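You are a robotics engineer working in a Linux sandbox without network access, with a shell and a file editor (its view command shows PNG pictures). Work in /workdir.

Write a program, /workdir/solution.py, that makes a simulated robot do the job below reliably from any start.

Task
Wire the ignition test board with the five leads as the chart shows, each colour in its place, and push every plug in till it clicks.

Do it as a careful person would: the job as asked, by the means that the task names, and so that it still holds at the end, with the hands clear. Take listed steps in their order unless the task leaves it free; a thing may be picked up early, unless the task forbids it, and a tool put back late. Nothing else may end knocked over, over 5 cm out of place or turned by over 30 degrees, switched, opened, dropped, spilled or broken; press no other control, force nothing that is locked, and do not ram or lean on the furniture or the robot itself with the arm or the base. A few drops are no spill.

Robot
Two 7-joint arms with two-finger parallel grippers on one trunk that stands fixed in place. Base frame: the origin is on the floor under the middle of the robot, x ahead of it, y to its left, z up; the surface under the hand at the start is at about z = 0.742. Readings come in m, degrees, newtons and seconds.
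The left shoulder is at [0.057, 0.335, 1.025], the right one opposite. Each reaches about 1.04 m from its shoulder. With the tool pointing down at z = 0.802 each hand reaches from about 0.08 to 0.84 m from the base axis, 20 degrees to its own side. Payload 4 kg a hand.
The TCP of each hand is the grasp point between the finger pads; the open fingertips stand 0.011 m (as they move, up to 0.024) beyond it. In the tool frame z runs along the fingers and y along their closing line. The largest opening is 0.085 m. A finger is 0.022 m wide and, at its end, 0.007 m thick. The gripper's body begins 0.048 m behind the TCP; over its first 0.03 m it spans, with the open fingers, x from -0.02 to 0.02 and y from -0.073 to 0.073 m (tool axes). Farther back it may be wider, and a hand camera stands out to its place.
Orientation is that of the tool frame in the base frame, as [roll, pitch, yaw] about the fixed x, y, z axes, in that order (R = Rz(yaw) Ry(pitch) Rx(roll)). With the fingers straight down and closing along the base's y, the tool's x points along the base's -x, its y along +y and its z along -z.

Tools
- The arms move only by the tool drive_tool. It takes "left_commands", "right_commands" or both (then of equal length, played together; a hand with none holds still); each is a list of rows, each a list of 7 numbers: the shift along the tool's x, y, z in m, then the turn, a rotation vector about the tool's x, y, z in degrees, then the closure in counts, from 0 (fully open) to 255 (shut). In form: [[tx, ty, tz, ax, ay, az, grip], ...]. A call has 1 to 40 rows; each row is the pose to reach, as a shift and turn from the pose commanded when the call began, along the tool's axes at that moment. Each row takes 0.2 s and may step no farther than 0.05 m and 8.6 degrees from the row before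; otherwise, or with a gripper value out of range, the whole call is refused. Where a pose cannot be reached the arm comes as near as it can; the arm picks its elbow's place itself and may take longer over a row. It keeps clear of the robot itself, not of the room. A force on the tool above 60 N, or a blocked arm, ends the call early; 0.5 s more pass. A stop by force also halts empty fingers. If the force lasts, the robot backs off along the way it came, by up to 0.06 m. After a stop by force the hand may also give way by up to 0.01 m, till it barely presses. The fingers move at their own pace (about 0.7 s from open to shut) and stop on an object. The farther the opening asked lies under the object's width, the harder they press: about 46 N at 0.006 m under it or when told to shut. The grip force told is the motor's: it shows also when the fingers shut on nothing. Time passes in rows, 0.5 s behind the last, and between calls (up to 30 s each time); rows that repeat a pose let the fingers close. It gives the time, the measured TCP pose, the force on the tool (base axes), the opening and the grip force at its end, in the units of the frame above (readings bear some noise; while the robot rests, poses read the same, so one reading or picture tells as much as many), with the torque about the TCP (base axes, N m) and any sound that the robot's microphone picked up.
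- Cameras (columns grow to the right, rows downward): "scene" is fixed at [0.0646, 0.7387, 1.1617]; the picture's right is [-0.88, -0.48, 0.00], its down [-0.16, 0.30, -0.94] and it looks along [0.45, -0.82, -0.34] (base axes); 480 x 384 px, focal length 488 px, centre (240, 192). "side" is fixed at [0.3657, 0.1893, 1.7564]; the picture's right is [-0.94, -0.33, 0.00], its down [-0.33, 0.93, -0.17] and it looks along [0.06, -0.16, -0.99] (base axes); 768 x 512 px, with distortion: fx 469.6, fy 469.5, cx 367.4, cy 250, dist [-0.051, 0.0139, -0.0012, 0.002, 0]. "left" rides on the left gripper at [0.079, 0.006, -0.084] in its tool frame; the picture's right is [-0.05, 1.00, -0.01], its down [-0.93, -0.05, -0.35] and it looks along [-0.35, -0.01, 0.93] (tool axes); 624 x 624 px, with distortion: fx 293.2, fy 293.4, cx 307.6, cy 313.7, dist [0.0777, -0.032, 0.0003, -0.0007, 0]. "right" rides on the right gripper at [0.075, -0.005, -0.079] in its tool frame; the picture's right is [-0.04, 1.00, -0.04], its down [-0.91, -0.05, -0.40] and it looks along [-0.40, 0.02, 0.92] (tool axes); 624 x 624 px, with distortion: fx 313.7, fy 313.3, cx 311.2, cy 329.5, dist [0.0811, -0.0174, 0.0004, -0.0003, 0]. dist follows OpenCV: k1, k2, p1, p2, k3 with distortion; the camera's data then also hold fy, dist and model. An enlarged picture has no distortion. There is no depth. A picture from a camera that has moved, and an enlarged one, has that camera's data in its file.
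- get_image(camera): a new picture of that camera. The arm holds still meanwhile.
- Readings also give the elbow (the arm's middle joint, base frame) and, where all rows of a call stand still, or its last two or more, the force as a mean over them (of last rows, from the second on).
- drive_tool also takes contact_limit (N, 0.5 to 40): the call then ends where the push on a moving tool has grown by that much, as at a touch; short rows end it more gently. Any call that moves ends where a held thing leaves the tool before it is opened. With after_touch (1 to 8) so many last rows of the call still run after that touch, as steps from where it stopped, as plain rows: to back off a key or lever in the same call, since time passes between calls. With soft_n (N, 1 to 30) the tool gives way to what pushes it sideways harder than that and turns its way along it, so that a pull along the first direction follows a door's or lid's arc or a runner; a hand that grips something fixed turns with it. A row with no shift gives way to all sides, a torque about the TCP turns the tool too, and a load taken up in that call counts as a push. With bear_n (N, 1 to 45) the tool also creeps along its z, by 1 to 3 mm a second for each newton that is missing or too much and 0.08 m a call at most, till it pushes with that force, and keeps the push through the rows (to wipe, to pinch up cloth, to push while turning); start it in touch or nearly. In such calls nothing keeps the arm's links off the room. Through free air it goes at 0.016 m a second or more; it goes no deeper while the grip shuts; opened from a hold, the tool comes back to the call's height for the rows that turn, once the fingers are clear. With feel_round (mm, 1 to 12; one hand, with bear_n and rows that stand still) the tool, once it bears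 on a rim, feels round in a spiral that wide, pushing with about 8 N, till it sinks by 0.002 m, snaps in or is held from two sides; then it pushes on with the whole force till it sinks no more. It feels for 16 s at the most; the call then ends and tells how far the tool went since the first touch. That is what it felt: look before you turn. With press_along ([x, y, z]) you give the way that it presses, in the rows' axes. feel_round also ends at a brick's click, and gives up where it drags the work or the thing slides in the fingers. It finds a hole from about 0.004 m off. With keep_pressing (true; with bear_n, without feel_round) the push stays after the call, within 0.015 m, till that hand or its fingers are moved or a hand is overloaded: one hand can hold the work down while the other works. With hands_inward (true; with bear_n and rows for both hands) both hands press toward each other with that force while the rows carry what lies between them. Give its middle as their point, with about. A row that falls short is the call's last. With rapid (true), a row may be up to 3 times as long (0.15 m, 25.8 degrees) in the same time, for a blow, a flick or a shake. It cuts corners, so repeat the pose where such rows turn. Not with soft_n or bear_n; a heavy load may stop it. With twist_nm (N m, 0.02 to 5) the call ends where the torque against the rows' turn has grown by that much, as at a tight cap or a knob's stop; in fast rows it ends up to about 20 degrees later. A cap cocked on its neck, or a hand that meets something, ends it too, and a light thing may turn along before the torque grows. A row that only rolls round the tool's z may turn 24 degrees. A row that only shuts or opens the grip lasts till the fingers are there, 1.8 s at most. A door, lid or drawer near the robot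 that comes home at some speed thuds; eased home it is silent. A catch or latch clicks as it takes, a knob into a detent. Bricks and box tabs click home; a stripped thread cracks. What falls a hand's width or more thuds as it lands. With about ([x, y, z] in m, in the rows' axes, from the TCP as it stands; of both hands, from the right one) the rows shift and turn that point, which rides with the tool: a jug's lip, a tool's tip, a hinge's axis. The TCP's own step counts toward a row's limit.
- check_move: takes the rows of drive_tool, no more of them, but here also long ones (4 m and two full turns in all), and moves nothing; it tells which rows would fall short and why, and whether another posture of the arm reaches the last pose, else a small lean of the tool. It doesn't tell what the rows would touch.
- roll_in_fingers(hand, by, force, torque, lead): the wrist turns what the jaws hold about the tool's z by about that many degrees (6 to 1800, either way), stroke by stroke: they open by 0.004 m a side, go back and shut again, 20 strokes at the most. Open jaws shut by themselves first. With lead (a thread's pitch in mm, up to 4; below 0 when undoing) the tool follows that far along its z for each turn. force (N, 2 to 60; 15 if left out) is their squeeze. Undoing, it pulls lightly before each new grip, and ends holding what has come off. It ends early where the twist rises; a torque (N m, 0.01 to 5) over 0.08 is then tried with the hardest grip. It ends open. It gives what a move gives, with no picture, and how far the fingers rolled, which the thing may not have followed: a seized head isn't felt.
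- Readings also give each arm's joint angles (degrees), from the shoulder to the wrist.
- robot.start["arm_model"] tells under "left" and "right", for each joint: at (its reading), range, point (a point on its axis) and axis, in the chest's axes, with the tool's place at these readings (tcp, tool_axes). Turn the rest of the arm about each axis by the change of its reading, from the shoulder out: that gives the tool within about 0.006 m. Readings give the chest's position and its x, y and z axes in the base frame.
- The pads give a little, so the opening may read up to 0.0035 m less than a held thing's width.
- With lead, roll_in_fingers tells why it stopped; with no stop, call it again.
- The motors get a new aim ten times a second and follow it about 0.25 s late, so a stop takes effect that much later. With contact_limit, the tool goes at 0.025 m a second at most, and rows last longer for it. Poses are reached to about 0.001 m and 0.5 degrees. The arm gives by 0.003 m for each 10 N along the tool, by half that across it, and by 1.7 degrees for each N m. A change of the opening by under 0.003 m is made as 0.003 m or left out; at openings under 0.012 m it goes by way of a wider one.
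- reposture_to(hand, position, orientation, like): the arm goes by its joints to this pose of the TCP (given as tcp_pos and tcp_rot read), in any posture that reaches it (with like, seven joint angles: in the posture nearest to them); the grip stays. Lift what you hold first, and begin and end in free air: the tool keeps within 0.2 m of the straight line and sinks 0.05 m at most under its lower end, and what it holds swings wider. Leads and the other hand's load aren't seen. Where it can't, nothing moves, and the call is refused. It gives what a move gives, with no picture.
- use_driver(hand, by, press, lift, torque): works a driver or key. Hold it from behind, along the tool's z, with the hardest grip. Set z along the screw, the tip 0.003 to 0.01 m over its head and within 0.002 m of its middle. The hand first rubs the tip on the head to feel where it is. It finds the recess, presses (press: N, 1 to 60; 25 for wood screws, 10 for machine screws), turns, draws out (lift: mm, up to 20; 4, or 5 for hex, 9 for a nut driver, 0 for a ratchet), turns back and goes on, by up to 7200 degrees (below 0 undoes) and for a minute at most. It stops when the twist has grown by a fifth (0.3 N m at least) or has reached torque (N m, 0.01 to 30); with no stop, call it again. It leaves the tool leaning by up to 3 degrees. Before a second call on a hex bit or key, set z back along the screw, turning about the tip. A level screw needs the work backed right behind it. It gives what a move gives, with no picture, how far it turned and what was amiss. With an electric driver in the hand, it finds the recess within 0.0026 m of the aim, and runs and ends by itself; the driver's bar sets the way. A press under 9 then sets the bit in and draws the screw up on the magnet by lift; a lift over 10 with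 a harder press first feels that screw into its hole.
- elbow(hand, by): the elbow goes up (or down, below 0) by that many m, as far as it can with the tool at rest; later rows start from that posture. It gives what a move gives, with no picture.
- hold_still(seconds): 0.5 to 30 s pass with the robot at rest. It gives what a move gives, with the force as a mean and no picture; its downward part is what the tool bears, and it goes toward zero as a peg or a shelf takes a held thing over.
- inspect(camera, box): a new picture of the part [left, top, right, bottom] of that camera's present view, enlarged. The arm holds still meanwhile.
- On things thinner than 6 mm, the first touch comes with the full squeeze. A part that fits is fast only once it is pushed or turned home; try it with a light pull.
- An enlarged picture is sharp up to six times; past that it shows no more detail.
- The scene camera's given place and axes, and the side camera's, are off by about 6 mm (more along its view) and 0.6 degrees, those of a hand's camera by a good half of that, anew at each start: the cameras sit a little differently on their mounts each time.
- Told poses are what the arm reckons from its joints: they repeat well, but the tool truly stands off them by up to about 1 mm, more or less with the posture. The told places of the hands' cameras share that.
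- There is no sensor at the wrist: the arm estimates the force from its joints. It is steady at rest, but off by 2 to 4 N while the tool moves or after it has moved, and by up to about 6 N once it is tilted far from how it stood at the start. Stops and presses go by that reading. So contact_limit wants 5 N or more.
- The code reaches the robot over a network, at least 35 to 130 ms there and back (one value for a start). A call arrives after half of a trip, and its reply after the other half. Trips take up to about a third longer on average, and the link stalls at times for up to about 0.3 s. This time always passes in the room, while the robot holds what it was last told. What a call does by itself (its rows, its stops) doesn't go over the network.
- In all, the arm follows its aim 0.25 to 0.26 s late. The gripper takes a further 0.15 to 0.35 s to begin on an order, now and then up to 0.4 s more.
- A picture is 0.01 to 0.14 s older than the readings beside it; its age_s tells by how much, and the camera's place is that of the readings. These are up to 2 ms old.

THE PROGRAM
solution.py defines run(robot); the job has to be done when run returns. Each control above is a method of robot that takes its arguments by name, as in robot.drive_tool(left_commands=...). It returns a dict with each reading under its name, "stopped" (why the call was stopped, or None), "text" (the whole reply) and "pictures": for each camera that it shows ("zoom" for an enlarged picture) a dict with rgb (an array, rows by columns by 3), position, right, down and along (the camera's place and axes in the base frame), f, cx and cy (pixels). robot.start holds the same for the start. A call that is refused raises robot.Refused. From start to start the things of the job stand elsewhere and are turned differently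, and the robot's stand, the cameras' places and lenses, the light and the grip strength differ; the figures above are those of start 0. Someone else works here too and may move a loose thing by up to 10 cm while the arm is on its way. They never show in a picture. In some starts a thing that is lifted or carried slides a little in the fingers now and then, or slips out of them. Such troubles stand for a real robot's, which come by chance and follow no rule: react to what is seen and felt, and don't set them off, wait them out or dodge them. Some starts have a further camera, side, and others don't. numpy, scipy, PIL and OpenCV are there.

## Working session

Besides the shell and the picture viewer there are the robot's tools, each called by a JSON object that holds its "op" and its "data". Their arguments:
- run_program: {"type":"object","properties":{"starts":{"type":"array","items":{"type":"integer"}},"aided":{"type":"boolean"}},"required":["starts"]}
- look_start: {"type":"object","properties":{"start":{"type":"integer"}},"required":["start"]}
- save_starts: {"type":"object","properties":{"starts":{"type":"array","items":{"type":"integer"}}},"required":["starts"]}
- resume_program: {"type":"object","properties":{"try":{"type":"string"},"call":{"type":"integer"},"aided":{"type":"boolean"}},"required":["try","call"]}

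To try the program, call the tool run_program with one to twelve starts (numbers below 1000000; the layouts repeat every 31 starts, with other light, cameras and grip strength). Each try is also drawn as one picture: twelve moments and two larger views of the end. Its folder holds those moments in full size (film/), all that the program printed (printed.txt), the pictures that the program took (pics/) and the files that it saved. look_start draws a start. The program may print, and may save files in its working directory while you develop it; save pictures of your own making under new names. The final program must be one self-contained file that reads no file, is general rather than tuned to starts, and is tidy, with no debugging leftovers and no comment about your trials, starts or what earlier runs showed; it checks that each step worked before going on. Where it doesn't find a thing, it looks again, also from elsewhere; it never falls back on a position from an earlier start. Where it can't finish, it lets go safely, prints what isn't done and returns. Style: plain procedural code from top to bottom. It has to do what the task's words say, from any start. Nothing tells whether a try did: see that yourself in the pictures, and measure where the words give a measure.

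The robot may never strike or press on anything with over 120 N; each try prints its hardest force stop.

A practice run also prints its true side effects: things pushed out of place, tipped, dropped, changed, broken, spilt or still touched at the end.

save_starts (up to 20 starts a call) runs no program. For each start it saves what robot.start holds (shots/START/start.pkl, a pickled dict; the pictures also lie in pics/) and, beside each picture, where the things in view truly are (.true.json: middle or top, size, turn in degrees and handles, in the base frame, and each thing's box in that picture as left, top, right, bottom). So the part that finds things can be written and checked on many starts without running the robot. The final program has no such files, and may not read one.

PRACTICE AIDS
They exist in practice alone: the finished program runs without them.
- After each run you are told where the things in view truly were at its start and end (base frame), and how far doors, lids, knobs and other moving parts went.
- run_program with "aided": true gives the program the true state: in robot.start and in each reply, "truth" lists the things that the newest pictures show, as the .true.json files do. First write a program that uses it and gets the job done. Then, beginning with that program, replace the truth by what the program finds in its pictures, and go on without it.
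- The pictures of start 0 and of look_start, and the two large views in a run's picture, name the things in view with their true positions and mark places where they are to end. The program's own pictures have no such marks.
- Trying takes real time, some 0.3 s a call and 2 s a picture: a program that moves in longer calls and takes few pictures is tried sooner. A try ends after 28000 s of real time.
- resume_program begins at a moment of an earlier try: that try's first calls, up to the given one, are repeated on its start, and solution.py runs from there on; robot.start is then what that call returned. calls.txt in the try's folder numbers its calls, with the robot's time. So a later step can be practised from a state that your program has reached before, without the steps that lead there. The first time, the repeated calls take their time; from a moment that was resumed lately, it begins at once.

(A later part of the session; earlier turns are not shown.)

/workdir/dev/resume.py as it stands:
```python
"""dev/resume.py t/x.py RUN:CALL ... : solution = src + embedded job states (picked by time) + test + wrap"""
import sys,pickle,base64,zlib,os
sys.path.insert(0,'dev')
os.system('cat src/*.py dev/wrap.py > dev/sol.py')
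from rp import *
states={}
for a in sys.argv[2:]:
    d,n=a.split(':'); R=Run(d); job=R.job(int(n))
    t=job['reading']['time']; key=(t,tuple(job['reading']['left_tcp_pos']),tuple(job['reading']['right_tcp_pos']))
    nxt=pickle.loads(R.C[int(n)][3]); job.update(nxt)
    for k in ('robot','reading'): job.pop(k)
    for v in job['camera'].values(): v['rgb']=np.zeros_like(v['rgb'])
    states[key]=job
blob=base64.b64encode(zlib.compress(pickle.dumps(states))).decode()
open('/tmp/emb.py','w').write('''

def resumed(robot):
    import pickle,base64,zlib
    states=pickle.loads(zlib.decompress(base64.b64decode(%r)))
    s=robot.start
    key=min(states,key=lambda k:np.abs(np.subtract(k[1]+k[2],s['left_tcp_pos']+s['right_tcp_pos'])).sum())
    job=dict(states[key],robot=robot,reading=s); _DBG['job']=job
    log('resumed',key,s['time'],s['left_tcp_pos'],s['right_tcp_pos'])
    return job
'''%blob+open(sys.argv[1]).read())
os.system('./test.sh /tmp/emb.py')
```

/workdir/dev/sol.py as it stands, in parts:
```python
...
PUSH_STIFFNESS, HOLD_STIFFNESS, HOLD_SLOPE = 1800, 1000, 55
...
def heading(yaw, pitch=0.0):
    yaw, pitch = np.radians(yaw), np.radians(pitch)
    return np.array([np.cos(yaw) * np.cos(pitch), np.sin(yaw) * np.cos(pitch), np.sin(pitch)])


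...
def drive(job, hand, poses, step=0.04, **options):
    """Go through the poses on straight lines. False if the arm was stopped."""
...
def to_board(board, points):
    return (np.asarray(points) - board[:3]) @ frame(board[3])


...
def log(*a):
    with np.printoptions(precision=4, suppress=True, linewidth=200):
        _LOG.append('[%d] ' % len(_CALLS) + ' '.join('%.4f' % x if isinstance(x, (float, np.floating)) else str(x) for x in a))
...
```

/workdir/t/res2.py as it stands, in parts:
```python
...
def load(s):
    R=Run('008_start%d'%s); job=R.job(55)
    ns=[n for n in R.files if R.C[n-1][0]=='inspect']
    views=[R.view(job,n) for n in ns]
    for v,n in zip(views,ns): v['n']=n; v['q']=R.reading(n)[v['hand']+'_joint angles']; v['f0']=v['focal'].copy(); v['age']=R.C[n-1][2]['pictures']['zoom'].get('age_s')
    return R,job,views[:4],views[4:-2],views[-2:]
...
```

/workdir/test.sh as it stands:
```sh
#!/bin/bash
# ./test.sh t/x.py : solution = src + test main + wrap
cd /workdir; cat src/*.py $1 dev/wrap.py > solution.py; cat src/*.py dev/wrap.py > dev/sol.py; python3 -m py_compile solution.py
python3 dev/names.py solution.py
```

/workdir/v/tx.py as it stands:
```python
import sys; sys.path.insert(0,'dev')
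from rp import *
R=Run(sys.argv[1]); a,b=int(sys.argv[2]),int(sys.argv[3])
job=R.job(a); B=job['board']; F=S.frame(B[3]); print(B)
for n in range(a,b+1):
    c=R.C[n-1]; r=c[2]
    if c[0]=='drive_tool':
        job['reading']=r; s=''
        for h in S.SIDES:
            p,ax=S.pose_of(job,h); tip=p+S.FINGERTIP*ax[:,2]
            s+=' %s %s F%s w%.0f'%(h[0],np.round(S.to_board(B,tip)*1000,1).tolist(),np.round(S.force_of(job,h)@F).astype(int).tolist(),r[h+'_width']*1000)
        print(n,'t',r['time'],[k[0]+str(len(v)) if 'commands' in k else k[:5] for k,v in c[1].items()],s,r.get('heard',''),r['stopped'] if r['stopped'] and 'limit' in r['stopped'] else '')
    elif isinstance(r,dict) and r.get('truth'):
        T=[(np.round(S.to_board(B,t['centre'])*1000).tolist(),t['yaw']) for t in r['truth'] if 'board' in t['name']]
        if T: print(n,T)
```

```bash
cd /workdir && for r in runs/040_* runs/038_*; do echo -n "$r: "; python3 - $r <<'E'
import sys,re
L=open(sys.argv[1]+'/log.txt').read().split('\n')
out=[];last=None
for l in L:
    m=re.search(r'push (\S+) \[\s*(\S+)',l)
    if m: last=-float(m.group(2))
    if 'entered' in l: last=0
    if 'heard' in l and ('snap' in l or 'click' in l): out.append(last)
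print([round(o) for o in out if o is not None])
E
done
```

```text
runs/040_start10: [8, 24, 8, 22, 6, 19, 6, 25, 10, 7]
runs/040_start11: [10, 10, 10, 10, 9, 10, 10, 9, 10, 10]
runs/040_start14: [19, 23, 30, 16, 29, 20, 20, 31, 19, 16]
runs/040_start32: [11, 26, 24, 19, 17, 20, 12, 22, 12, 30]
runs/040_start36: [17, 27, 18, 23, 32, 19, 16, 13, 29, 17]
runs/040_start5: [23, 6, 21, 12, 13, 20, 7, 23, 8, 14]
runs/040_start63: [8, 24, 7, 18, 11, 8, 9, 17, 10, 6]
runs/040_start7: [21, 25, 24, 28, 21, 26, 28, 22, 26, 24]
runs/038_start32: [12, 26, 24, 18, 17, 23, 12, 26, 25, 11]
runs/038_start38: [22, 18, 20, 13, 20, 17, 24, 24, 8, 18]
runs/038_start41: [21, 12, 31, 18, 12, 16, 19, 17, 16, 28]
runs/038_start62: [13, 22, 9, 11, 14, 14, 13, 23, 27, 15]
runs/038_start63: [9, 23, 8, 16, 7, 7, 13, 4, 15, 9]
runs/038_start65: [24, 28, 23, 26, 28, 25, 21, 28, 32, 25]
runs/038_start67: [5, 13, 5, 14, 7, 5, 5, 5, 15, 5]
runs/038_start70: [17, 20, 22, 23, 20, 19, 20, 18, 20, 22]
runs/038_start74: [16, 17, 16, 14, 19, 15, 11, 16, 19, 15]
runs/038_start75: [20, 0, 12, 16, 5, 12, 10, 12, 10, 16]
```

```bash
cd /workdir && cat dev/wrap.py; cat > t/x.py <<'E'
def run(robot):
    job = resumed(robot)
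    B = job['board']
    def where():
        r = robot.get_image(camera='scene')
        for t in r['truth']:
            if 'board' in t['name']:
                print(r['time'], np.round(to_board(B, t['centre'])*1000,1), t['yaw'], t.get('tilt'), r.get('left_contact_force'), r.get('right_contact_force'), r.get('heard'))
    hand='left'
    way = -heading(job["board"][3], HOLD_SLOPE) @ job["aim"][hand][1]
    drive(job, hand, [job["aim"][hand]] * 1, bear_n=15, keep_pressing=True, press_along=way.tolist())
    print(job['reading']['text'])
    for k in range(25): where()
E
python3 dev/resume.py t/x.py 040_start63:364
```

```text
import pickle, time, types, traceback
_LOG = []
_CALLS = []
_DBG = {}
def log(*a):
    with np.printoptions(precision=4, suppress=True, linewidth=200):
        _LOG.append('[%d] ' % len(_CALLS) + ' '.join('%.4f' % x if isinstance(x, (float, np.floating)) else str(x) for x in a))
def truth():
    for c in reversed(_CALLS):
        if isinstance(c[2], dict) and c[2].get('pictures') and c[2].get('truth'): return c[2]['truth']
    return []
def _strip(r):
    return {k: ({c: {a: b for a, b in p.items() if a != 'rgb'} for c, p in v.items()} if k == 'pictures' else v) for k, v in r.items()}
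_run = run
def run(robot):
    def wrapped(name):
        def call(**kw):
            try:
                r = getattr(robot, name)(**kw)
            except robot.Refused as e:
                _CALLS.append((name, kw, 'refused ' + str(e))); log('REFUSED', name, str(e)[:200]); raise
            snap = pickle.dumps({k: v for k, v in _DBG.get('job', {}).items() if k not in ('robot', 'reading', 'camera', 'scene', 'pads')})
            _CALLS.append((name, kw, _strip(r), snap))
            if r.get('stopped'): log('stop', r['stopped'][:110])
            if r.get('heard'): log('heard', r['heard'])
            if name == 'check_move' and 'fall short' in r['text']: log(r['text'][:200])
            return r
        return call
    proxy = types.SimpleNamespace(start=robot.start, Refused=robot.Refused, **{n: wrapped(n) for n in ('drive_tool', 'get_image', 'inspect', 'check_move', 'reposture_to', 'hold_still', 'elbow')})
    t0 = time.process_time()
    try:
        _run(proxy)
    except Exception:
        log(traceback.format_exc()); raise
    finally:
        log('cpu', time.process_time() - t0)
        if not _DBG.get('replay'):
            open('log.txt', 'w').write('\n'.join(_LOG) + '\n')
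            pickle.dump((_strip(robot.start), _CALLS), open('calls.pkl', 'wb'))
```

{"op": "resume_program", "data": {"try": "040_start63", "call": 364, "aided": true}}

```text
start 63: the program crashed; ended at 670 s after 2 calls; force stops 0; side effects: ig board is still touched; ig red lead b is still touched; picture: runs/041_start63/film.png
truly, at the start (base frame, m): red lead middle [0.484, 0.102, 0.749]; red plug middle [0.595, 0.079, 0.753], turned -126.0 degrees; red plug middle [0.57, 0.006, 0.753], turned -124.0 degrees; orange lead middle [0.434, -0.14, 0.75]; orange plug middle [0.543, -0.139, 0.753], turned -106.0 degrees; orange plug middle [0.553, -0.183, 0.753], turned -101.0 degrees; green lead middle [0.412, 0.333, 0.749]; green plug middle [0.542, 0.286, 0.753], turned -108.0 degrees; green plug middle [0.464, 0.256, 0.753], turned -108.0 degrees; blue lead middle [0.455, -0.08, 0.75]; blue plug middle [0.573, -0.036, 0.753], turned -79.0 degrees; blue plug middle [0.566, -0.083, 0.753], turned -78.0 degrees; yellow lead middle [0.388, 0.184, 0.749]; yellow plug middle [0.438, 0.205, 0.753], turned -135.0 degrees; yellow plug middle [0.53, 0.196, 0.753], turned -96.0 degrees; dowel sleeve middle [0.366, 0.472, 0.764], turned -53.0 degrees
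truly, at the end (base frame, m): red lead middle [0.506, -0.101, 0.755]; red plug middle [0.521, -0.213, 0.753], turned -175.0 degrees; red plug middle [0.628, -0.093, 0.779], turned -82.0 degrees; orange lead middle [0.555, -0.035, 0.765]; orange plug middle [0.578, -0.131, 0.753], turned -179.0 degrees; orange plug middle [0.568, -0.162, 0.753], turned -124.0 degrees; green lead middle [0.414, 0.335, 0.749]; green plug middle [0.542, 0.286, 0.753], turned -107.0 degrees; green plug middle [0.467, 0.253, 0.753], turned -112.0 degrees; blue lead middle [0.495, 0.18, 0.773]; blue plug middle [0.606, 0.136, 0.779], turned -83.0 degrees; blue plug middle [0.59, 0.253, 0.779], turned -4.0 degrees; yellow lead middle [0.491, 0.232, 0.771]; yellow plug middle [0.6, 0.179, 0.779], turned 137.0 degrees; yellow plug middle [0.58, 0.327, 0.779], turned -82.0 degrees; ignition test board middle [0.69, 0.088, 0.832], turned -82.0 degrees
time: 669.5
left_tcp_pos: [0.7359, -0.0021, 0.8438]
left_tcp_rot: [179.7, 30.5, 122.8]
left_contact_force: [4.1, -0.3, 4.2]
left_still pressing with: 15
left_torque: [-0.21, 0.08, -0.14]
left_width: 0.0
left_grasp_force: 31.7
left_joint angles: [-3.0, 68.5, -59.0, 61.9, -130.4, -45.4, 11.8]
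left_elbow: [0.448, 0.359, 1.1839]
right_tcp_pos: [0.6134, -0.095, 0.8006]
right_tcp_rot: [179.9, 8.4, -172.2]
right_contact_force: [-3.9, 0.1, 1.1]
right_torque: [-0.21, -0.21, -0.08]
right_width: 0.0128
right_grasp_force: 41.8
right_joint angles: [0.9, 57.7, -46.4, 79.8, -128.4, -55.8, -51.3]
right_elbow: [0.413, -0.3318, 1.2531]
left joints allow a turn about the tool's z of: [170.0, -210.0]
chest position: [-0.0002, -0.0001, 1.0248]
chest axes: [[1.0, 0.0, 0.0001], [0.0, 1.0, 0.0], [-0.0001, 0.0, 1.0]]
Traceback (most recent call last):
  File "solution.py", line 1996, in run
    _run(proxy)
    ~~~~^^^^^^^
  File "solution.py", line 1962, in run
    for k in range(25): where()
                        ~~~~~^^
  File "solution.py", line 1957, in where
    print(r['time'], np.round(to_board(B, t['centre'])*1000,1), t['yaw'], t.get('tilt'), r.get('left_contact_force'), r.get('right_contact_force'), r.get('heard'))
          ~^^^^^^^^
KeyError: 'time'
```

```bash
cd /workdir && cat > t/x.py <<'E'
def run(robot):
    job = resumed(robot)
    B = job['board']
    def where():
        r = robot.get_image(camera='scene')
        for t in r['truth']:
            if 'board' in t['name']:
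                print(np.round(to_board(B, t['centre'])*1000,1), t['yaw'], t.get('tilt'), r.get('heard'))
    hand='left'
    way = -heading(job["board"][3], HOLD_SLOPE) @ job["aim"][hand][1]
    drive(job, hand, [job["aim"][hand]] * 1, bear_n=15, keep_pressing=True, press_along=way.tolist())
    for k in range(16): where()
    r = robot.hold_still(seconds=0.5)
    print(r['time'], r['left_contact_force'], r['right_contact_force'], r['left_tcp_pos'], r.get('heard'), r['stopped'])
E
python3 dev/resume.py t/x.py 040_start63:364
```

```text
(no output)
```

{"op": "resume_program", "data": {"try": "040_start63", "call": 364, "aided": true}}

```text
start 63: the program ran to its end; ended at 671 s after 18 calls; force stops 0; side effects: ig board is still touched; ig red lead b is still touched; picture: runs/042_start63/film.png
truly, at the start (base frame, m): red lead middle [0.484, 0.102, 0.749]; red plug middle [0.595, 0.079, 0.753], turned -126.0 degrees; red plug middle [0.57, 0.006, 0.753], turned -124.0 degrees; orange lead middle [0.434, -0.14, 0.75]; orange plug middle [0.543, -0.139, 0.753], turned -106.0 degrees; orange plug middle [0.553, -0.183, 0.753], turned -101.0 degrees; green lead middle [0.412, 0.333, 0.749]; green plug middle [0.542, 0.286, 0.753], turned -108.0 degrees; green plug middle [0.464, 0.256, 0.753], turned -108.0 degrees; blue lead middle [0.455, -0.08, 0.75]; blue plug middle [0.573, -0.036, 0.753], turned -79.0 degrees; blue plug middle [0.566, -0.083, 0.753], turned -78.0 degrees; yellow lead middle [0.388, 0.184, 0.749]; yellow plug middle [0.438, 0.205, 0.753], turned -135.0 degrees; yellow plug middle [0.53, 0.196, 0.753], turned -96.0 degrees; dowel sleeve middle [0.366, 0.472, 0.764], turned -53.0 degrees
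truly, at the end (base frame, m): red lead middle [0.506, -0.101, 0.755]; red plug middle [0.521, -0.213, 0.753], turned -175.0 degrees; red plug middle [0.628, -0.093, 0.779], turned -82.0 degrees; orange lead middle [0.555, -0.035, 0.765]; orange plug middle [0.578, -0.131, 0.753], turned -179.0 degrees; orange plug middle [0.568, -0.162, 0.753], turned -124.0 degrees; green lead middle [0.414, 0.335, 0.749]; green plug middle [0.542, 0.286, 0.753], turned -107.0 degrees; green plug middle [0.467, 0.253, 0.753], turned -112.0 degrees; blue lead middle [0.495, 0.18, 0.773]; blue plug middle [0.59, 0.253, 0.779], turned -4.0 degrees; yellow lead middle [0.491, 0.232, 0.771]; yellow plug middle [0.6, 0.179, 0.779], turned 137.0 degrees; yellow plug middle [0.58, 0.327, 0.779], turned -82.0 degrees; ignition test board middle [0.69, 0.088, 0.832], turned -82.0 degrees; wiring chart middle [0.87, 0.16, 0.878], turned -80.0 degrees
[65.6 26.9 85.1] -82.0 0 None
[65.6 26.9 85.1] -82.0 0 None
[65.6 26.9 85.1] -82.0 0 None
[65.6 26.9 85.1] -82.0 0 None
[65.6 26.9 85.1] -82.0 0 None
[65.6 26.9 85.1] -82.0 0 None
[65.6 26.9 85.1] -82.0 0 None
[65.6 26.9 85.1] -82.0 0 None
[65.6 26.9 85.1] -82.0 0 None
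[65.6 26.9 85.1] -82.0 0 None
[65.6 26.9 85.1] -82.0 0 None
[65.6 26.9 85.1] -82.0 0 None
[65.6 26.9 85.1] -82.0 0 None
[65.6 26.9 85.1] -82.0 0 None
[65.6 26.9 85.1] -82.0 0 None
[65.6 26.9 85.1] -82.0 0 None
671.3 [8.4, 0.9, 11.8] [-3.3, 0.2, 0.1] [0.7356, -0.002, 0.8437] None None
```

```bash
cd /workdir && cat > t/x.py <<'E'
def run(robot):
    job = resumed(robot)
    B = job['board']
    def where():
        r = robot.get_image(camera='scene')
        for t in r['truth']:
            if 'board' in t['name']:
                print(np.round(to_board(B, t['centre'])*1000,1), t['yaw'], t.get('tilt'), r.get('heard'))
    hand='left'
    way = -heading(job["board"][3], HOLD_SLOPE) @ job["aim"][hand][1]
    drive(job, hand, [job["aim"][hand]] * 3, bear_n=15, keep_pressing=True, press_along=way.tolist())
    print(job['reading']['text'][:700])
    for k in range(3): where()
    r = robot.hold_still(seconds=0.5)
    print(r['time'], r['left_contact_force'], r['right_contact_force'], r['left_tcp_pos'], r.get('heard'), r['stopped'])
E
python3 dev/resume.py t/x.py 040_start63:364
```

```text
(no output)
```

{"op": "resume_program", "data": {"try": "040_start63", "call": 364, "aided": true}}

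```text
start 63: the program ran to its end; ended at 671 s after 5 calls; force stops 1, the hardest at 130 N; side effects: ig red lead b is still touched; picture: runs/043_start63/film.png
truly, at the start (base frame, m): red lead middle [0.484, 0.102, 0.749]; red plug middle [0.595, 0.079, 0.753], turned -126.0 degrees; red plug middle [0.57, 0.006, 0.753], turned -124.0 degrees; orange lead middle [0.434, -0.14, 0.75]; orange plug middle [0.543, -0.139, 0.753], turned -106.0 degrees; orange plug middle [0.553, -0.183, 0.753], turned -101.0 degrees; green lead middle [0.412, 0.333, 0.749]; green plug middle [0.542, 0.286, 0.753], turned -108.0 degrees; green plug middle [0.464, 0.256, 0.753], turned -108.0 degrees; blue lead middle [0.455, -0.08, 0.75]; blue plug middle [0.573, -0.036, 0.753], turned -79.0 degrees; blue plug middle [0.566, -0.083, 0.753], turned -78.0 degrees; yellow lead middle [0.388, 0.184, 0.749]; yellow plug middle [0.438, 0.205, 0.753], turned -135.0 degrees; yellow plug middle [0.53, 0.196, 0.753], turned -96.0 degrees; dowel sleeve middle [0.366, 0.472, 0.764], turned -53.0 degrees
truly, at the end (base frame, m): red lead middle [0.524, -0.098, 0.754]; red plug middle [0.522, -0.214, 0.753], turned 176.0 degrees; red plug middle [0.64, -0.092, 0.798], turned -84.0 degrees; orange lead middle [0.555, -0.035, 0.765]; orange plug middle [0.578, -0.131, 0.753], turned -179.0 degrees; orange plug middle [0.568, -0.162, 0.753], turned -122.0 degrees; green lead middle [0.414, 0.335, 0.749]; green plug middle [0.542, 0.286, 0.753], turned -107.0 degrees; green plug middle [0.467, 0.253, 0.753], turned -112.0 degrees; blue lead middle [0.547, 0.144, 0.774]; blue plug middle [0.665, 0.112, 0.779], turned -74.0 degrees; blue plug middle [0.634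, 0.225, 0.779], turned -65.0 degrees; yellow lead middle [0.538, 0.189, 0.771]; yellow plug middle [0.654, 0.153, 0.778], turned 174.0 degrees; yellow plug middle [0.615, 0.298, 0.779], turned -75.0 degrees; ignition test board middle [0.755, 0.076, 0.832], turned -75.0 degrees
time: 670.0
left_tcp_pos: [0.7944, -0.0027, 0.9042]
left_tcp_rot: [173.1, 40.5, 122.3]
left_contact_force: [0.0, -1.4, -4.6]
left_mean force: [11.35, 2.26, 8.88]
left_torque: [-0.22, -0.02, 0.12]
left_width: 0.0
left_grasp_force: 31.3
left_joint angles: [-4.6, 66.6, -59.9, 60.2, -127.6, -37.3, 10.7]
left_elbow: [0.4419, 0.369, 1.1969]
right_tcp_pos: [0.6159, -0.0955, 0.8022]
right_tcp_rot: [179.9, 8.7, -172.4]
right_contact_force: [-0.5, 0.2, 0.8]
right_mean force: [-3.08, -0.06, 0.99]
right_torque: [-0.05, -0.14, -0.13]
right_width: 0.0128
right_grasp_force: 42.1
right_joint angles: [0.8, 57.6, -46.4, 79.7, -128.3, -55.7, -51.3]
right_elbow: [0.413, -0.3329, 1.254]
left joints allow a turn 
[128.5   6.5  85.1] -75.0 0 None
[128.5   6.5  85.1] -75.0 0 None
[128.5   6.5  85.1] -75.0 0 None
671.2 [1.1, 0.7, -0.4] [-0.3, 0.5, 0.6] [0.7988, 0.001, 0.9098] None None
```

```bash
cd /workdir; python3 v/tx.py 040_start5 108 137 | cut -c1-250; cat dev/moved.py; ls runs | tr '\n' ' ' | cut -c1-3000
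```

```text
[ 0.6206  0.0871  0.749  10.1649  1.0514]
108 t 211.8 ['r19']  l [-42.8, 83.0, 29.2] F[-1, 0, 1] w12 r [102.1, 25.3, 133.9] F[-1, 1, 2] w0  
109 t 215.1 ['r13', 'conta']  l [-42.8, 83.2, 29.1] F[-1, 0, 1] w12 r [101.8, 24.5, 100.7] F[-1, 1, 3] w0  
110 [([64.0, 26.0, 83.0], -80.0)]
111 t 216.3 ['l1']  l [-34.2, 84.7, 29.3] F[0, 0, 1] w12 r [102.0, 24.5, 100.8] F[-1, 1, 2] w0  
112 t 217.1 ['l1']  l [-33.4, 83.9, 30.3] F[0, -1, 0] w12 r [102.0, 24.5, 100.8] F[-1, 1, 2] w0  
113 t 217.9 ['l1']  l [-32.9, 84.7, 30.2] F[0, 0, 0] w12 r [102.0, 24.5, 100.8] F[-1, 1, 2] w0  
114 t 218.6 ['l1']  l [-34.7, 84.4, 30.2] F[-1, -1, 0] w12 r [102.0, 24.5, 100.8] F[-1, 1, 2] w0  
115 t 220.8 ['l8', 'conta']  l [-24.0, 84.4, 29.4] F[-4, 0, -2] w12 r [101.9, 24.6, 100.8] F[-1, 1, 2] w0  
116 t 222.0 ['r3', 'bear_', 'keep_', 'press']  l [-24.0, 84.4, 29.4] F[-4, 0, -2] w12 r [99.7, 24.4, 100.7] F[4, 1, 10] w0  
117 t 223.1 ['l2']  l [-22.1, 84.3, 29.3] F[-5, 1, -1] w12 r [99.6, 24.4, 100.7] F[8, 2, 12] w0  
118 t 224.1 ['l2']  l [-20.3, 84.4, 29.2] F[-5, 0, -1] w12 r [99.6, 24.4, 100.7] F[8, 2, 12] w0  
119 t 225.5 ['l2']  l [-14.6, 84.9, 30.9] F[0, 0, 0] w12 r [87.5, 24.6, 79.0] F[-1, 0, 2] w0  
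120 t 226.5 ['l2']  l [-12.2, 84.8, 30.6] F[-1, 1, 1] w12 r [87.4, 24.4, 79.2] F[0, 0, 3] w0  
121 t 227.7 ['l3', 'r3']  l [-12.2, 84.9, 30.7] F[-1, 0, 1] w12 r [95.3, 25.3, 130.9] F[-1, 0, 2] w0  
122 t 230.1 ['l9', 'conta']  l [-36.9, 84.3, 31.3] F[-1, 0, 1] w12 r [95.7, 25.0, 131.0] F[-1, 0, 2] w0  
123 t 231.1 ['r2']  l [-36.9, 84.4, 31.2] F[-1, 0, 1] w12 r [95.0, 25.1, 187.3] F[-1, 0, 2] w0  
124 [([202.0, 31.0, 83.0], -74.0)]
125 t 235.6 ['r18']  l [-36.9, 84.2, 31.3] F[-1, 0, 1] w12 r [-266.7, -468.1, 250.1] F[0, 1, 1] w0  
126 t 237.5 ['l6']  l [-115.7, 85.2, 64.0] F[0, 1, 1] w12 r [-266.3, -467.8, 250.0] F[0, 0, 2] w0  
127 [([202.0, 31.0, 83.0], -74.0)]
128 t 243.2 ['l10', 'conta']  l [-101.7, 40.7, 38.7] F[0, 0, 1] w12 r [-266.3, -467.8, 250.0] F[0, 0, 2] w0  
129 t 245.1 ['l5', 'conta']  l [-100.9, 40.9, 4.7] F[0, 0, 2] w12 r [-266.3, -467.8, 250.0] F[0, 0, 2] w0  
130 t 246.5 ['l2']  l [-100.8, 40.9, 4.7] F[0, 0, 2] w22 r [-266.3, -467.8, 250.0] F[0, 0, 2] w0  
131 t 247.4 ['l2']  l [-102.1, 41.0, 14.8] F[0, 0, 0] w22 r [-266.3, -467.8, 250.0] F[0, 0, 2] w0  
132 t 248.8 ['l2']  l [-102.1, 41.0, 14.8] F[0, 0, 0] w55 r [-266.3, -467.8, 250.0] F[0, 0, 2] w0  
133 t 250.2 ['l4']  l [-104.8, 40.7, 65.0] F[1, 0, 1] w55 r [-266.3, -467.8, 250.0] F[0, 0, 2] w0  
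134 [([202.0, 31.0, 83.0], -74.0)]
135 t 252.3 ['l7']  l [-114.6, 74.7, 134.7] F[0, 2, 1] w85 r [-266.4, -467.7, 250.0] F[-1, -1, 2] w0  
136 [([202.0, 31.0, 83.0], -74.0)]
137 t 253.9 ['l3']  l [-41.6, 135.1, 135.1] F[-1, 0, 1] w85 r [-266.2, -467.7, 250.0] F[-2, 0, 2] w0  
import sys,pickle,glob,numpy as np
for d in sys.argv[1:]:
    try: st,C=pickle.load(open(d+'/calls.pkl','rb'))
    except Exception: continue
    last={};out=[]
    first=next((i for i,c in enumerate(C) if c[0]=='drive_tool' and any(k.endswith('commands') and v[-1][6]==255 for k,v in c[1].items())),len(C))
    for i,r in enumerate([st]+[c[2] for c in C]):
        if not isinstance(r,dict) or not r.get('pictures'): continue
        for t in r.get('truth') or []:
            n=t['name']
            if 'plug' in n or ('lead' in n and i>first) or 'centre' not in t: continue
            if n in last and np.linalg.norm(np.subtract(t['centre'],last[n]))>0.006: out.append('%d %s %.0f'%(i,n,1000*np.linalg.norm(np.subtract(t['centre'],last[n]))))
            last[n]=t['centre']
    print(d[5:],len(C),out[:6])
002_start0 003_start0 004_start0 005_start1 005_start13 005_start2 005_start3 005_start5 005_start6 005_start7 005_start8 006_start0 006_start13 006_start2 006_start5 007_start0 007_start7 008_start0 008_start1 008_start10 008_start11 008_start2 008_start3 008_start4 008_start5 008_start6 008_start7 008_start8 008_start9 009_start0 009_start7 009_start8 009_start9 010_start7 011_start9 012_start8 013_start9 014_start8 015_start7 016_start7 017_start8 018_start8 019_start9 020_start9 021_start7 021_start8 022_start7 023_start7 024_start8 025_start1 025_start2 025_start3 025_start4 025_start7 025_start8 026_start1 026_start2 026_start3 026_start4 026_start7 026_start8 027_start8 028_start2 028_start4 028_start9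 029_start2 030_start2 031_start9 032_start0 032_start10 032_start11 032_start13 032_start4 032_start5 032_start6 032_start9 033_start12 033_start14 033_start15 033_start32 033_start33 033_start34 033_start36 033_start37 033_start38 033_start39 033_start40 033_start44 034_start38 035_start38 036_start36 037_start15 037_start32 037_start33 037_start35 037_start36 037_start38 037_start41 037_start42 037_start43 037_start45 038_start32 038_start38 038_start41 038_start62 038_start63 038_start65 038_start67 038_start70 038_start74 038_start75 039_start43 039_start65 040_start10 040_start11 040_start14 040_start32 040_start36 040_start5 040_start63 040_start7 041_start63 042_start63 043_start63 
```

```bash
cd /workdir; timeout 500 python3 dev/moved.py runs/00[5-9]* runs/02[5-9]* runs/03[0-9]* 2>&1 | grep -v "\[\]"
```

```text
007_start0 541 ['400 long head nut 49', '405 long head nut 49']
007_start7 552 ['136 ignition test board 13', '201 ignition test board 7']
008_start11 66 ['20 dowel sleeve 50', '51 dowel sleeve 50']
008_start6 66 ['5 dowel sleeve 47', '13 dowel sleeve 47']
008_start9 71 ['5 dowel sleeve 49', '13 dowel sleeve 49', '25 dowel sleeve 99']
009_start7 679 ['206 ignition test board 64', '542 ignition test board 133']
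009_start8 554 ['264 ignition test board 95', '309 ignition test board 9', '493 ignition test board 8']
009_start9 757 ['5 dowel sleeve 49', '13 dowel sleeve 49', '20 dowel sleeve 99', '597 dowel sleeve 99', '665 dowel sleeve 99', '693 dowel sleeve 99']
025_start2 91 ['63 head washer 48']
025_start7 174 ['90 ignition test board 95']
026_start2 1070 ['63 head washer 48', '219 long head nut 49', '241 long head nut 49', '962 long head nut 49', '986 long head nut 49']
026_start7 786 ['89 ignition test board 90']
026_start8 923 ['319 ignition test board 6']
028_start2 969 ['63 head washer 48', '130 dowel sleeve 50', '448 dowel sleeve 50', '522 dowel sleeve 50', '565 dowel sleeve 50', '598 long head nut 49']
028_start9 1372 ['5 dowel sleeve 49', '17 dowel sleeve 49', '24 dowel sleeve 99', '904 ignition test board 6', '974 dowel sleeve 99', '1052 dowel sleeve 99']
032_start10 850 ['494 ignition test board 93']
032_start11 961 ['34 dowel sleeve 50', '42 dowel sleeve 50', '372 ignition test board 43', '387 dowel sleeve 50', '428 dowel sleeve 50', '460 dowel sleeve 50']
032_start5 757 ['527 ignition test board 57']
032_start6 892 ['5 dowel sleeve 47', '13 dowel sleeve 47']
032_start9 907 ['5 dowel sleeve 49', '13 dowel sleeve 49', '20 dowel sleeve 99', '396 dowel sleeve 99', '454 dowel sleeve 99', '649 dowel sleeve 99']
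033_start14 969 ['346 ignition test board 6', '542 ignition test board 83']
033_start32 840 ['343 ignition test board 109']
033_start36 1262 ['253 ignition test board 125', '384 ignition test board 21']
033_start37 777 ['5 dowel sleeve 47', '13 dowel sleeve 47', '398 ignition test board 7']
033_start40 955 ['5 dowel sleeve 49', '13 dowel sleeve 49', '34 dowel sleeve 99', '433 dowel sleeve 99', '442 dowel sleeve 99', '474 dowel sleeve 99']
036_start36 19 ['5 green lead 10', '9 green lead 21', '13 green lead 44']
037_start32 923 ['308 ignition test board 88']
037_start36 970 ['312 ignition test board 54']
037_start38 937 ['546 ignition test board 78']
037_start41 953 ['468 ignition test board 49']
037_start42 847 ['44 dowel sleeve 50', '49 dowel sleeve 50', '333 dowel sleeve 50', '383 dowel sleeve 50', '391 dowel sleeve 50', '444 dowel sleeve 50']
037_start45 1194 ['372 ignition test board 99']
038_start32 859 ['500 ignition test board 88']
038_start41 873 ['416 ignition test board 109']
038_start63 867 ['728 ignition test board 81']
```

```bash
cd /workdir; cat > v/ev.py <<'E'
import sys,pickle,numpy as np
from scipy.spatial.transform import Rotation
d,n=sys.argv[1].split(':'); n=int(n)
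st,C=pickle.load(open('runs/'+d+'/calls.pkl','rb'))
def B(r):
    if isinstance(r,dict) and r.get('pictures'):
        for t in r.get('truth') or []:
            if 'board' in t['name']: return t
obs=[(i+1,B(c[2])) for i,c in enumerate(C) if B(c[2])]
a=[o for o in obs if o[0]<n][-1]; b=[o for o in obs if o[0]>=n][0]
y=np.radians(a[1]['yaw']+90); F=np.array([[np.cos(y),-np.sin(y),0],[np.sin(y),np.cos(y),0],[0,0,1]]); o=np.array(a[1]['centre'])-F@[0.064,0.026,0.083]
print('==',d,a[0],b[0],'move',np.round((np.array(b[1]['centre'])-a[1]['centre'])@F*1000),b[1]['yaw']-a[1]['yaw'],'snaps before',sum('snap' in str(c[2].get('heard','')) for c in C[:a[0]] if isinstance(c[2],dict)))
out=[]
for i in range(a[0],b[0]):
    c=C[i]; r=c[2]
    if c[0]!='drive_tool' or not isinstance(r,dict): continue
    s=''
    for h in ('left','right'):
        ax=Rotation.from_euler('xyz',r[h+'_tcp_rot'],degrees=True).as_matrix(); tip=(np.array(r[h+'_tcp_pos'])+0.024*ax[:,2]-o)@F*1000
        if tip[2]<125 and tip[0]>-45: s+=' %s%s F%s w%.0f'%(h[0],np.round(tip).astype(int).tolist(),np.round(np.array(r[h+'_contact_force'])@F).astype(int).tolist(),r[h+'_width']*1000)
    if s: out.append(('%d %s %s %s'%(i+1,s,r.get('heard',''),'LIMIT' if r['stopped'] and 'passed' in r['stopped'] else '')).replace(', ',','))
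print('\n'.join(out[-int(sys.argv[2]):]))
E
for e in 009_start7:206 009_start7:542 009_start8:264 025_start7:90 026_start7:89 032_start10:494 032_start11:372 032_start5:527 033_start14:542 033_start32:343 033_start36:253 037_start32:308 037_start36:312 037_start38:546 037_start41:468 037_start45:372 038_start32:500 038_start41:416 038_start63:728; do python3 v/ev.py $e 9; done
```

```text
== 009_start7 141 206 move [-61. -20.   0.] -8.0 snaps before 1
183  l[32,-13,72] F[-5,6,29] w0 r[-5,-225,34] F[-25,-2,4] w12  
184  l[32,-13,72] F[-5,6,28] w0 r[-5,-225,34] F[-26,-2,4] w12  
185  l[33,-14,72] F[-3,5,28] w0 r[-2,-225,33] F[-25,-2,4] w12  
186  l[33,-14,72] F[-3,5,28] w0 r[-2,-225,33] F[-26,-1,3] w12  
187  l[33,-14,72] F[-2,4,28] w0 r[1,-226,33] F[-25,-3,3] w12  
188  l[34,-14,72] F[-3,5,30] w0 r[1,-225,33] F[-2,0,-5] w12  
190  r[1,-225,33] F[-3,-1,-4] w12  
191  r[1,-225,33] F[-3,-1,-4] w12  
192  r[-18,-222,33] F[10,4,-3] w12  
== 009_start7 478 542 move [-133.    6.   12.] 17.0 snaps before 1
520  l[-1,121,31] F[-25,5,4] w12 r[28,-90,72] F[-3,-1,29] w0  
521  l[0,121,32] F[-26,5,4] w12 r[29,-90,72] F[-2,-1,28] w0  
522  l[1,121,31] F[-26,4,2] w12 r[29,-89,72] F[-2,0,30] w0  
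523  l[2,121,31] F[-29,4,3] w12 r[29,-89,72] F[-2,0,30] w0  
524  l[3,122,31] F[-27,3,1] w12 r[30,-89,72] F[-1,1,29] w0  
525  l[4,121,31] F[2,-2,-10] w12 r[30,-89,72] F[-2,1,30] w0  
527  l[4,121,31] F[0,-2,-14] w12  
528  l[4,121,31] F[0,-2,-13] w12  
529  l[-14,120,31] F[14,-7,-7] w12  
== 009_start8 196 264 move [-93.  15.   8.] 8.0 snaps before 2
242  l[0,121,33] F[-19,4,4] w12 r[27,-90,72] F[-3,-3,30] w0  
243  l[1,121,33] F[-20,4,5] w12 r[27,-90,72] F[-3,-3,29] w0  
244  l[2,121,33] F[-18,5,5] w12 r[27,-90,73] F[-1,-2,29] w0  
245  l[2,121,33] F[-20,4,5] w12 r[27,-90,73] F[-2,-2,29] w0  
246  l[4,121,33] F[-19,4,5] w12 r[28,-90,73] F[-1,-2,29] w0  
247  l[4,121,32] F[0,-1,-1] w12 r[28,-90,73] F[-2,-2,30] w0  
249  l[4,121,32] F[-1,0,-2] w12  
250  l[4,121,32] F[-1,-1,-2] w12  
251  l[-13,120,32] F[11,-4,2] w12  
== 025_start7 86 90 move [94. 17.  0.] -3.0 snaps before 0
88  l[28,-16,85] F[0,0,0] w0 r[-40,-129,32] F[-1,2,-1] w12  
89  l[27,-15,69] F[0,0,-4] w0 r[-40,-129,32] F[0,2,1] w12  
== 026_start7 85 89 move [ 89. -14.   0.] 17.0 snaps before 0
87  l[28,-16,85] F[0,-1,0] w0 r[-41,-129,33] F[0,0,-4] w12  
88  l[28,-16,71] F[-1,0,-2] w0 r[-41,-129,33] F[0,2,-2] w12  
== 032_start10 471 494 move [93. -1.  0.] 13.0 snaps before 5
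479  l[32,-155,75] F[17,3,39] w0 r[-21,-246,26] F[-9,-1,1] w13  
480  l[32,-154,75] F[17,4,39] w0 r[-19,-246,26] F[-11,0,0] w13  
481  l[32,-154,75] F[17,3,39] w0 r[-16,-246,26] F[-12,0,0] w13 snap 
482  l[32,-154,75] F[17,3,39] w0 r[-16,-246,26] F[-18,0,2] w13  
483  l[32,-154,75] F[17,4,39] w0 r[-16,-246,26] F[-10,0,-1] w13  
484  l[25,-155,92] F[-3,-2,0] w0 r[-12,-246,28] F[-1,-2,0] w13 pop 
486  r[-12,-246,28] F[-1,-2,0] w13  
488  r[-12,-246,28] F[-1,-2,1] w23  
489  r[-20,-246,88] F[-3,1,-2] w23  
== 032_start11 355 372 move [43. -0.  0.] 9.0 snaps before 4
362  l[90,-73,75] F[11,-2,39] w0 r[-20,-133,30] F[-9,0,4] w12  
363  l[88,-73,76] F[10,-1,45] w0 r[-19,-133,30] F[-9,0,1] w12  
364  l[88,-73,76] F[11,-1,45] w0 r[-17,-133,30] F[-10,0,2] w12  
365  l[88,-73,76] F[11,-1,45] w0 r[-15,-133,29] F[-11,1,2] w12 snap 
366  l[88,-73,76] F[11,-1,45] w0 r[-15,-133,30] F[-15,1,4] w12  
367  l[88,-73,76] F[10,-1,45] w0 r[-15,-133,29] F[-7,1,2] w12  
368  l[92,-72,93] F[0,-2,-1] w0 r[-15,-133,29] F[-9,1,2] w12  
369  l[92,-72,92] F[0,-2,-1] w0 r[-15,-133,29] F[-3,2,0] w12  
371  r[-15,-132,30] F[-1,0,-1] w2 pop 
== 032_start5 506 527 move [55. 15.  0.] 10.0 snaps before 6
517  l[-20,274,28] F[-12,0,3] w12 r[41,193,77] F[24,6,36] w0  
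518  l[-19,274,28] F[-17,1,5] w12 r[41,193,77] F[24,6,35] w0  
519  l[-19,274,28] F[-20,1,6] w12 r[41,193,77] F[24,6,35] w0  
520  l[-16,273,28] F[-22,3,7] w12 r[41,193,77] F[24,6,35] w0  
521  l[-13,274,28] F[-21,1,6] w12 r[41,193,77] F[24,5,35] w0 snap 
522  l[-13,274,28] F[-5,0,1] w12 r[41,193,77] F[23,5,36] w0  
523  l[-13,274,28] F[-6,-1,1] w12 r[35,194,93] F[-1,0,1] w0  
524  l[-6,271,27] F[12,-7,-6] w14 r[36,194,93] F[-1,0,1] w0  
526  l[-6,271,27] F[12,-7,-5] w14  
== 033_start14 530 542 move [83. -8.  0.] 16.0 snaps before 6
532  l[103,11,102] F[1,1,2] w0 r[-30,-97,30] F[0,0,0] w12  
533  l[103,11,102] F[1,0,2] w0 r[-19,-97,30] F[0,0,1] w12  
534  l[82,11,72] F[1,1,2] w0 r[-19,-97,30] F[0,0,1] w12  
535  l[76,11,66] F[0,1,10] w0 r[-17,-97,30] F[1,1,0] w12  
536  l[76,11,66] F[2,0,8] w0 r[-13,-98,31] F[1,0,0] w12  
537  l[76,11,66] F[2,0,8] w0 r[-11,-97,31] F[1,1,-1] w12  
538  l[76,11,66] F[2,0,8] w0 r[-7,-97,31] F[1,0,-1] w12  
539  l[78,10,95] F[0,0,0] w0 r[-7,-97,31] F[1,0,-1] w12  
541  r[-7,-97,31] F[1,0,-1] w12  
== 033_start32 326 343 move [106.  26.   0.] -4.0 snaps before 4
333  l[101,-81,75] F[23,-3,36] w0 r[-22,-145,27] F[-13,-1,4] w13  
334  l[101,-81,75] F[23,-4,36] w0 r[-22,-145,27] F[-15,-1,5] w13  
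335  l[101,-81,75] F[23,-3,36] w0 r[-19,-145,27] F[-16,-2,6] w13  
336  l[101,-81,75] F[24,-4,36] w0 r[-17,-145,27] F[-17,-2,6] w13 snap 
337  l[101,-81,75] F[24,-4,36] w0 r[-17,-145,27] F[-21,-3,8] w13  
338  l[101,-81,75] F[23,-3,36] w0 r[-17,-145,26] F[-7,0,3] w13  
339  l[98,-76,74] F[-2,-3,2] w10 r[-16,-146,23] F[1,0,2] w2 pop LIMIT
340  l[99,-76,75] F[-1,-3,2] w0 r[-18,-145,21] F[2,0,1] w2  
342  r[-18,-145,21] F[1,1,2] w2  
== 033_start36 233 253 move [125.   1.   0.] -1.0 snaps before 2
243  l[101,-50,73] F[27,-1,33] w0 r[-20,-100,28] F[-13,-4,5] w12  
244  l[101,-50,73] F[27,-2,33] w0 r[-20,-100,28] F[-18,-5,6] w12  
245  l[101,-50,73] F[28,-2,33] w0 r[-19,-100,29] F[-22,-5,7] w12  
246  l[101,-50,73] F[27,-2,33] w0 r[-16,-100,28] F[-21,-6,8] w13  
247  l[101,-50,73] F[28,-2,33] w0 r[-13,-100,29] F[-21,-6,8] w13 snap 
248  l[101,-50,73] F[27,-1,34] w0 r[-14,-100,29] F[-10,-3,5] w13  
249  l[101,-51,98] F[4,1,-2] w0 r[-14,-100,29] F[-11,-3,5] w13  
250  l[101,-51,98] F[2,0,-1] w0 r[-10,-99,30] F[0,0,2] w13 pop 
252  r[-12,-100,28] F[0,-2,0] w13  
== 037_start32 274 308 move [77. 44.  0.] 21.0 snaps before 3
285  l[-22,204,27] F[-31,1,6] w13 r[29,121,74] F[24,6,35] w0  
286  l[-18,203,26] F[-27,2,4] w13 r[29,121,74] F[24,6,36] w0 snap 
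287  l[-17,203,26] F[-5,-1,-3] w13 r[29,121,74] F[24,6,36] w0  
288  l[-17,203,26] F[-5,-1,-3] w13 r[29,121,74] F[4,1,10] w0  
289  l[-22,200,16] F[-6,-6,-19] w9 r[32,120,76] F[1,-2,2] w0  LIMIT
290  l[-17,203,27] F[-2,0,0] w22 r[30,122,75] F[0,0,1] w0  
291  l[-28,203,86] F[-1,0,1] w22 r[30,122,75] F[0,0,1] w0  
292  l[-28,203,85] F[-2,0,1] w22  
294  l[-29,203,85] F[-1,0,0] w22  
== 037_start36 288 312 move [ 52. -16.   0.] -16.0 snaps before 2
299  l[99,-51,73] F[27,-1,33] w0 r[-17,-100,26] F[-20,-4,4] w12  
300  l[99,-51,73] F[27,-1,33] w0 r[-15,-100,26] F[-20,-4,4] w12 snap 
301  l[99,-51,73] F[26,-1,34] w0 r[-15,-100,26] F[-9,-2,1] w12  
302  l[99,-51,72] F[7,1,7] w0 r[-14,-100,26] F[-8,-2,1] w12  
303  l[101,-51,73] F[2,2,1] w0 r[-4,-88,26] F[22,16,-9] w16  LIMIT
304  l[100,-52,73] F[3,3,0] w0 r[-6,-90,26] F[0,0,0] w22  
305  l[100,-51,73] F[3,4,0] w0 r[-24,-100,85] F[0,0,0] w22  
306  r[-25,-99,85] F[0,-1,0] w22  
308  r[-25,-100,85] F[0,-1,0] w22  
== 037_start38 525 546 move [78. -8.  0.] 15.0 snaps before 6
532  l[93,-44,76] F[18,-1,28] w0 r[-12,-90,34] F[-1,-1,2] w12  
533  l[93,-44,76] F[18,-1,28] w0 r[-10,-91,34] F[0,0,2] w12  
534  l[93,-44,76] F[18,-1,28] w0 r[-6,-91,33] F[1,0,3] w12  
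535  l[93,-44,76] F[18,-1,28] w0 r[-4,-91,33] F[0,0,3] w12  
536  l[93,-44,76] F[4,2,10] w0 r[-4,-91,33] F[0,0,3] w12  
537  l[94,-44,76] F[4,2,9] w0 r[-4,-91,33] F[-1,0,4] w22  
538  l[94,-44,76] F[4,2,9] w0 r[-14,-91,94] F[1,-1,1] w22  
539  r[-14,-90,93] F[0,-2,2] w22  
541  r[-14,-90,93] F[1,-2,1] w22  
== 037_start41 438 468 move [49. -7.  0.] 10.0 snaps before 4
446  l[101,-79,74] F[26,-5,34] w0 r[-19,-144,26] F[-12,-4,2] w13  
447  l[101,-79,74] F[26,-5,34] w0 r[-17,-144,26] F[-12,-5,2] w13 snap 
448  l[101,-79,74] F[26,-5,34] w0 r[-17,-144,26] F[-16,-4,3] w13  
449  l[101,-79,74] F[26,-5,34] w0 r[-17,-144,26] F[-7,-5,1] w13  
450  l[101,-80,74] F[7,-3,9] w0 r[-17,-144,26] F[-7,-4,1] w13  
451  l[102,-80,74] F[0,-3,-1] w0 r[-17,-144,26] F[1,-1,0] w13 pop LIMIT
452  l[102,-79,74] F[0,-3,-2] w0 r[-42,-145,26] F[0,-3,-2] w13  
453  r[-42,-144,26] F[0,-2,-2] w13  
455  r[-42,-144,26] F[0,-2,0] w13  
== 037_start45 368 372 move [98. 12.  0.] -8.0 snaps before 4
370  l[-37,80,32] F[-1,1,1] w12  
371  l[-37,80,32] F[-1,0,-1] w12 r[103,25,102] F[1,0,2] w0  
== 038_start32 475 500 move [86. 18.  0.] -11.0 snaps before 6
481  l[136,-55,90] F[-1,-2,2] w0 r[-25,-104,23] F[0,2,0] w0  
482  l[127,-56,78] F[-1,-2,2] w0 r[-23,-103,24] F[-2,1,-1] w0  
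483  l[127,-55,78] F[-1,-2,3] w0 r[-20,-103,24] F[-2,1,0] w0  
484  l[127,-55,78] F[-1,-2,3] w0 r[-18,-103,24] F[-2,0,1] w0  
485  l[127,-55,78] F[-1,-2,3] w0 r[-15,-103,24] F[-2,0,1] w0  
486  l[127,-55,78] F[-1,-2,3] w0 r[-12,-104,24] F[-2,-1,2] w0  
487  l[127,-55,78] F[-1,-3,3] w0 r[-37,-103,25] F[2,0,1] w0  
488  r[-36,-103,25] F[2,0,1] w0  
490  r[-37,-103,25] F[2,-1,1] w0  
== 038_start41 386 416 move [109.  -5.   0.] 20.0 snaps before 5
411  r[-42,-247,24] F[0,-2,0] w13  
414  l[35,-156,105] F[2,-1,0] w0 r[-42,-247,24] F[-1,-2,1] w13  
415  l[36,-155,77] F[1,-2,-2] w0 r[-42,-247,24] F[0,-2,0] w13  
== 038_start63 698 728 move [ 78. -23.   0.] 12.0 snaps before 8
706  l[100,-52,73] F[27,-4,34] w0 r[-22,-101,25] F[-12,-2,4] w13  
707  l[100,-52,73] F[26,-4,34] w0 r[-22,-102,25] F[-16,-2,5] w13  
708  l[100,-52,73] F[25,-3,35] w0 r[-17,-102,25] F[-12,-3,1] w13 snap 
709  l[100,-52,73] F[26,-4,34] w0 r[-17,-102,25] F[-19,-3,3] w13  
710  l[100,-52,73] F[26,-3,35] w0 r[-17,-102,25] F[1,0,-5] w13  
711  l[133,-53,98] F[8,4,4] w0 r[-9,-105,34] F[2,-2,-2] w0  LIMIT
712  l[131,-54,103] F[1,1,0] w0 r[-22,-104,95] F[0,1,1] w22  
713  r[-22,-103,94] F[0,0,0] w22  
715  r[-22,-103,94] F[1,2,0] w22  
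```

```bash
cd /workdir; grep -h "passed its" runs/03[3-8]*/log.txt | cut -c1-110; ls runs/040_start63/pics | head -60 | tr '\n' ' '
```

```text
[339] stop stopped in row 7 (left hand): the force on the tool passed its limit at 110 N (the readings are fro
[289] stop stopped in row 1 (left hand): the force on the tool passed its limit at 64 N (the readings are from
[303] stop stopped in row 1 (left hand): the force on the tool passed its limit at 80 N (the readings are from
[528] stop stopped in row 3 (left hand): the force on the tool passed its limit at 65 N (the readings are from
[451] stop stopped in row 1 (left hand): the force on the tool passed its limit at 60 N (the readings are from
[480] stop stopped in row 6 (left hand): the force on the tool passed its limit at 154 N (the readings are fro
[711] stop stopped in row 1 (left hand): the force on the tool passed its limit at 200 N (the readings are fro
000_left.json 000_left.png 000_right.json 000_right.png 000_scene.json 000_scene.png 000_side.json 000_side.png 001_left.json 001_left.png 002_right.json 002_right.png 007_zoom.json 007_zoom.png 008_zoom.json 008_zoom.png 009_zoom.json 009_zoom.png 010_zoom.json 010_zoom.png 016_zoom.json 016_zoom.png 017_zoom.json 017_zoom.png 018_zoom.json 018_zoom.png 021_zoom.json 021_zoom.png 023_zoom.json 023_zoom.png 026_zoom.json 026_zoom.png 032_zoom.json 032_zoom.png 034_zoom.json 034_zoom.png 036_zoom.json 036_zoom.png 042_zoom.json 042_zoom.png 048_left.json 048_left.png 049_right.json 049_right.png 072_left.json 072_left.png 073_right.json 073_right.png 074_zoom.json 074_zoom.png 075_zoom.json 075_zoom.png 081_zoom.json 081_zoom.png 084_zoom.json 084_zoom.png 086_zoom.json 086_zoom.png 090_zoom.json 090_zoom.png 
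```

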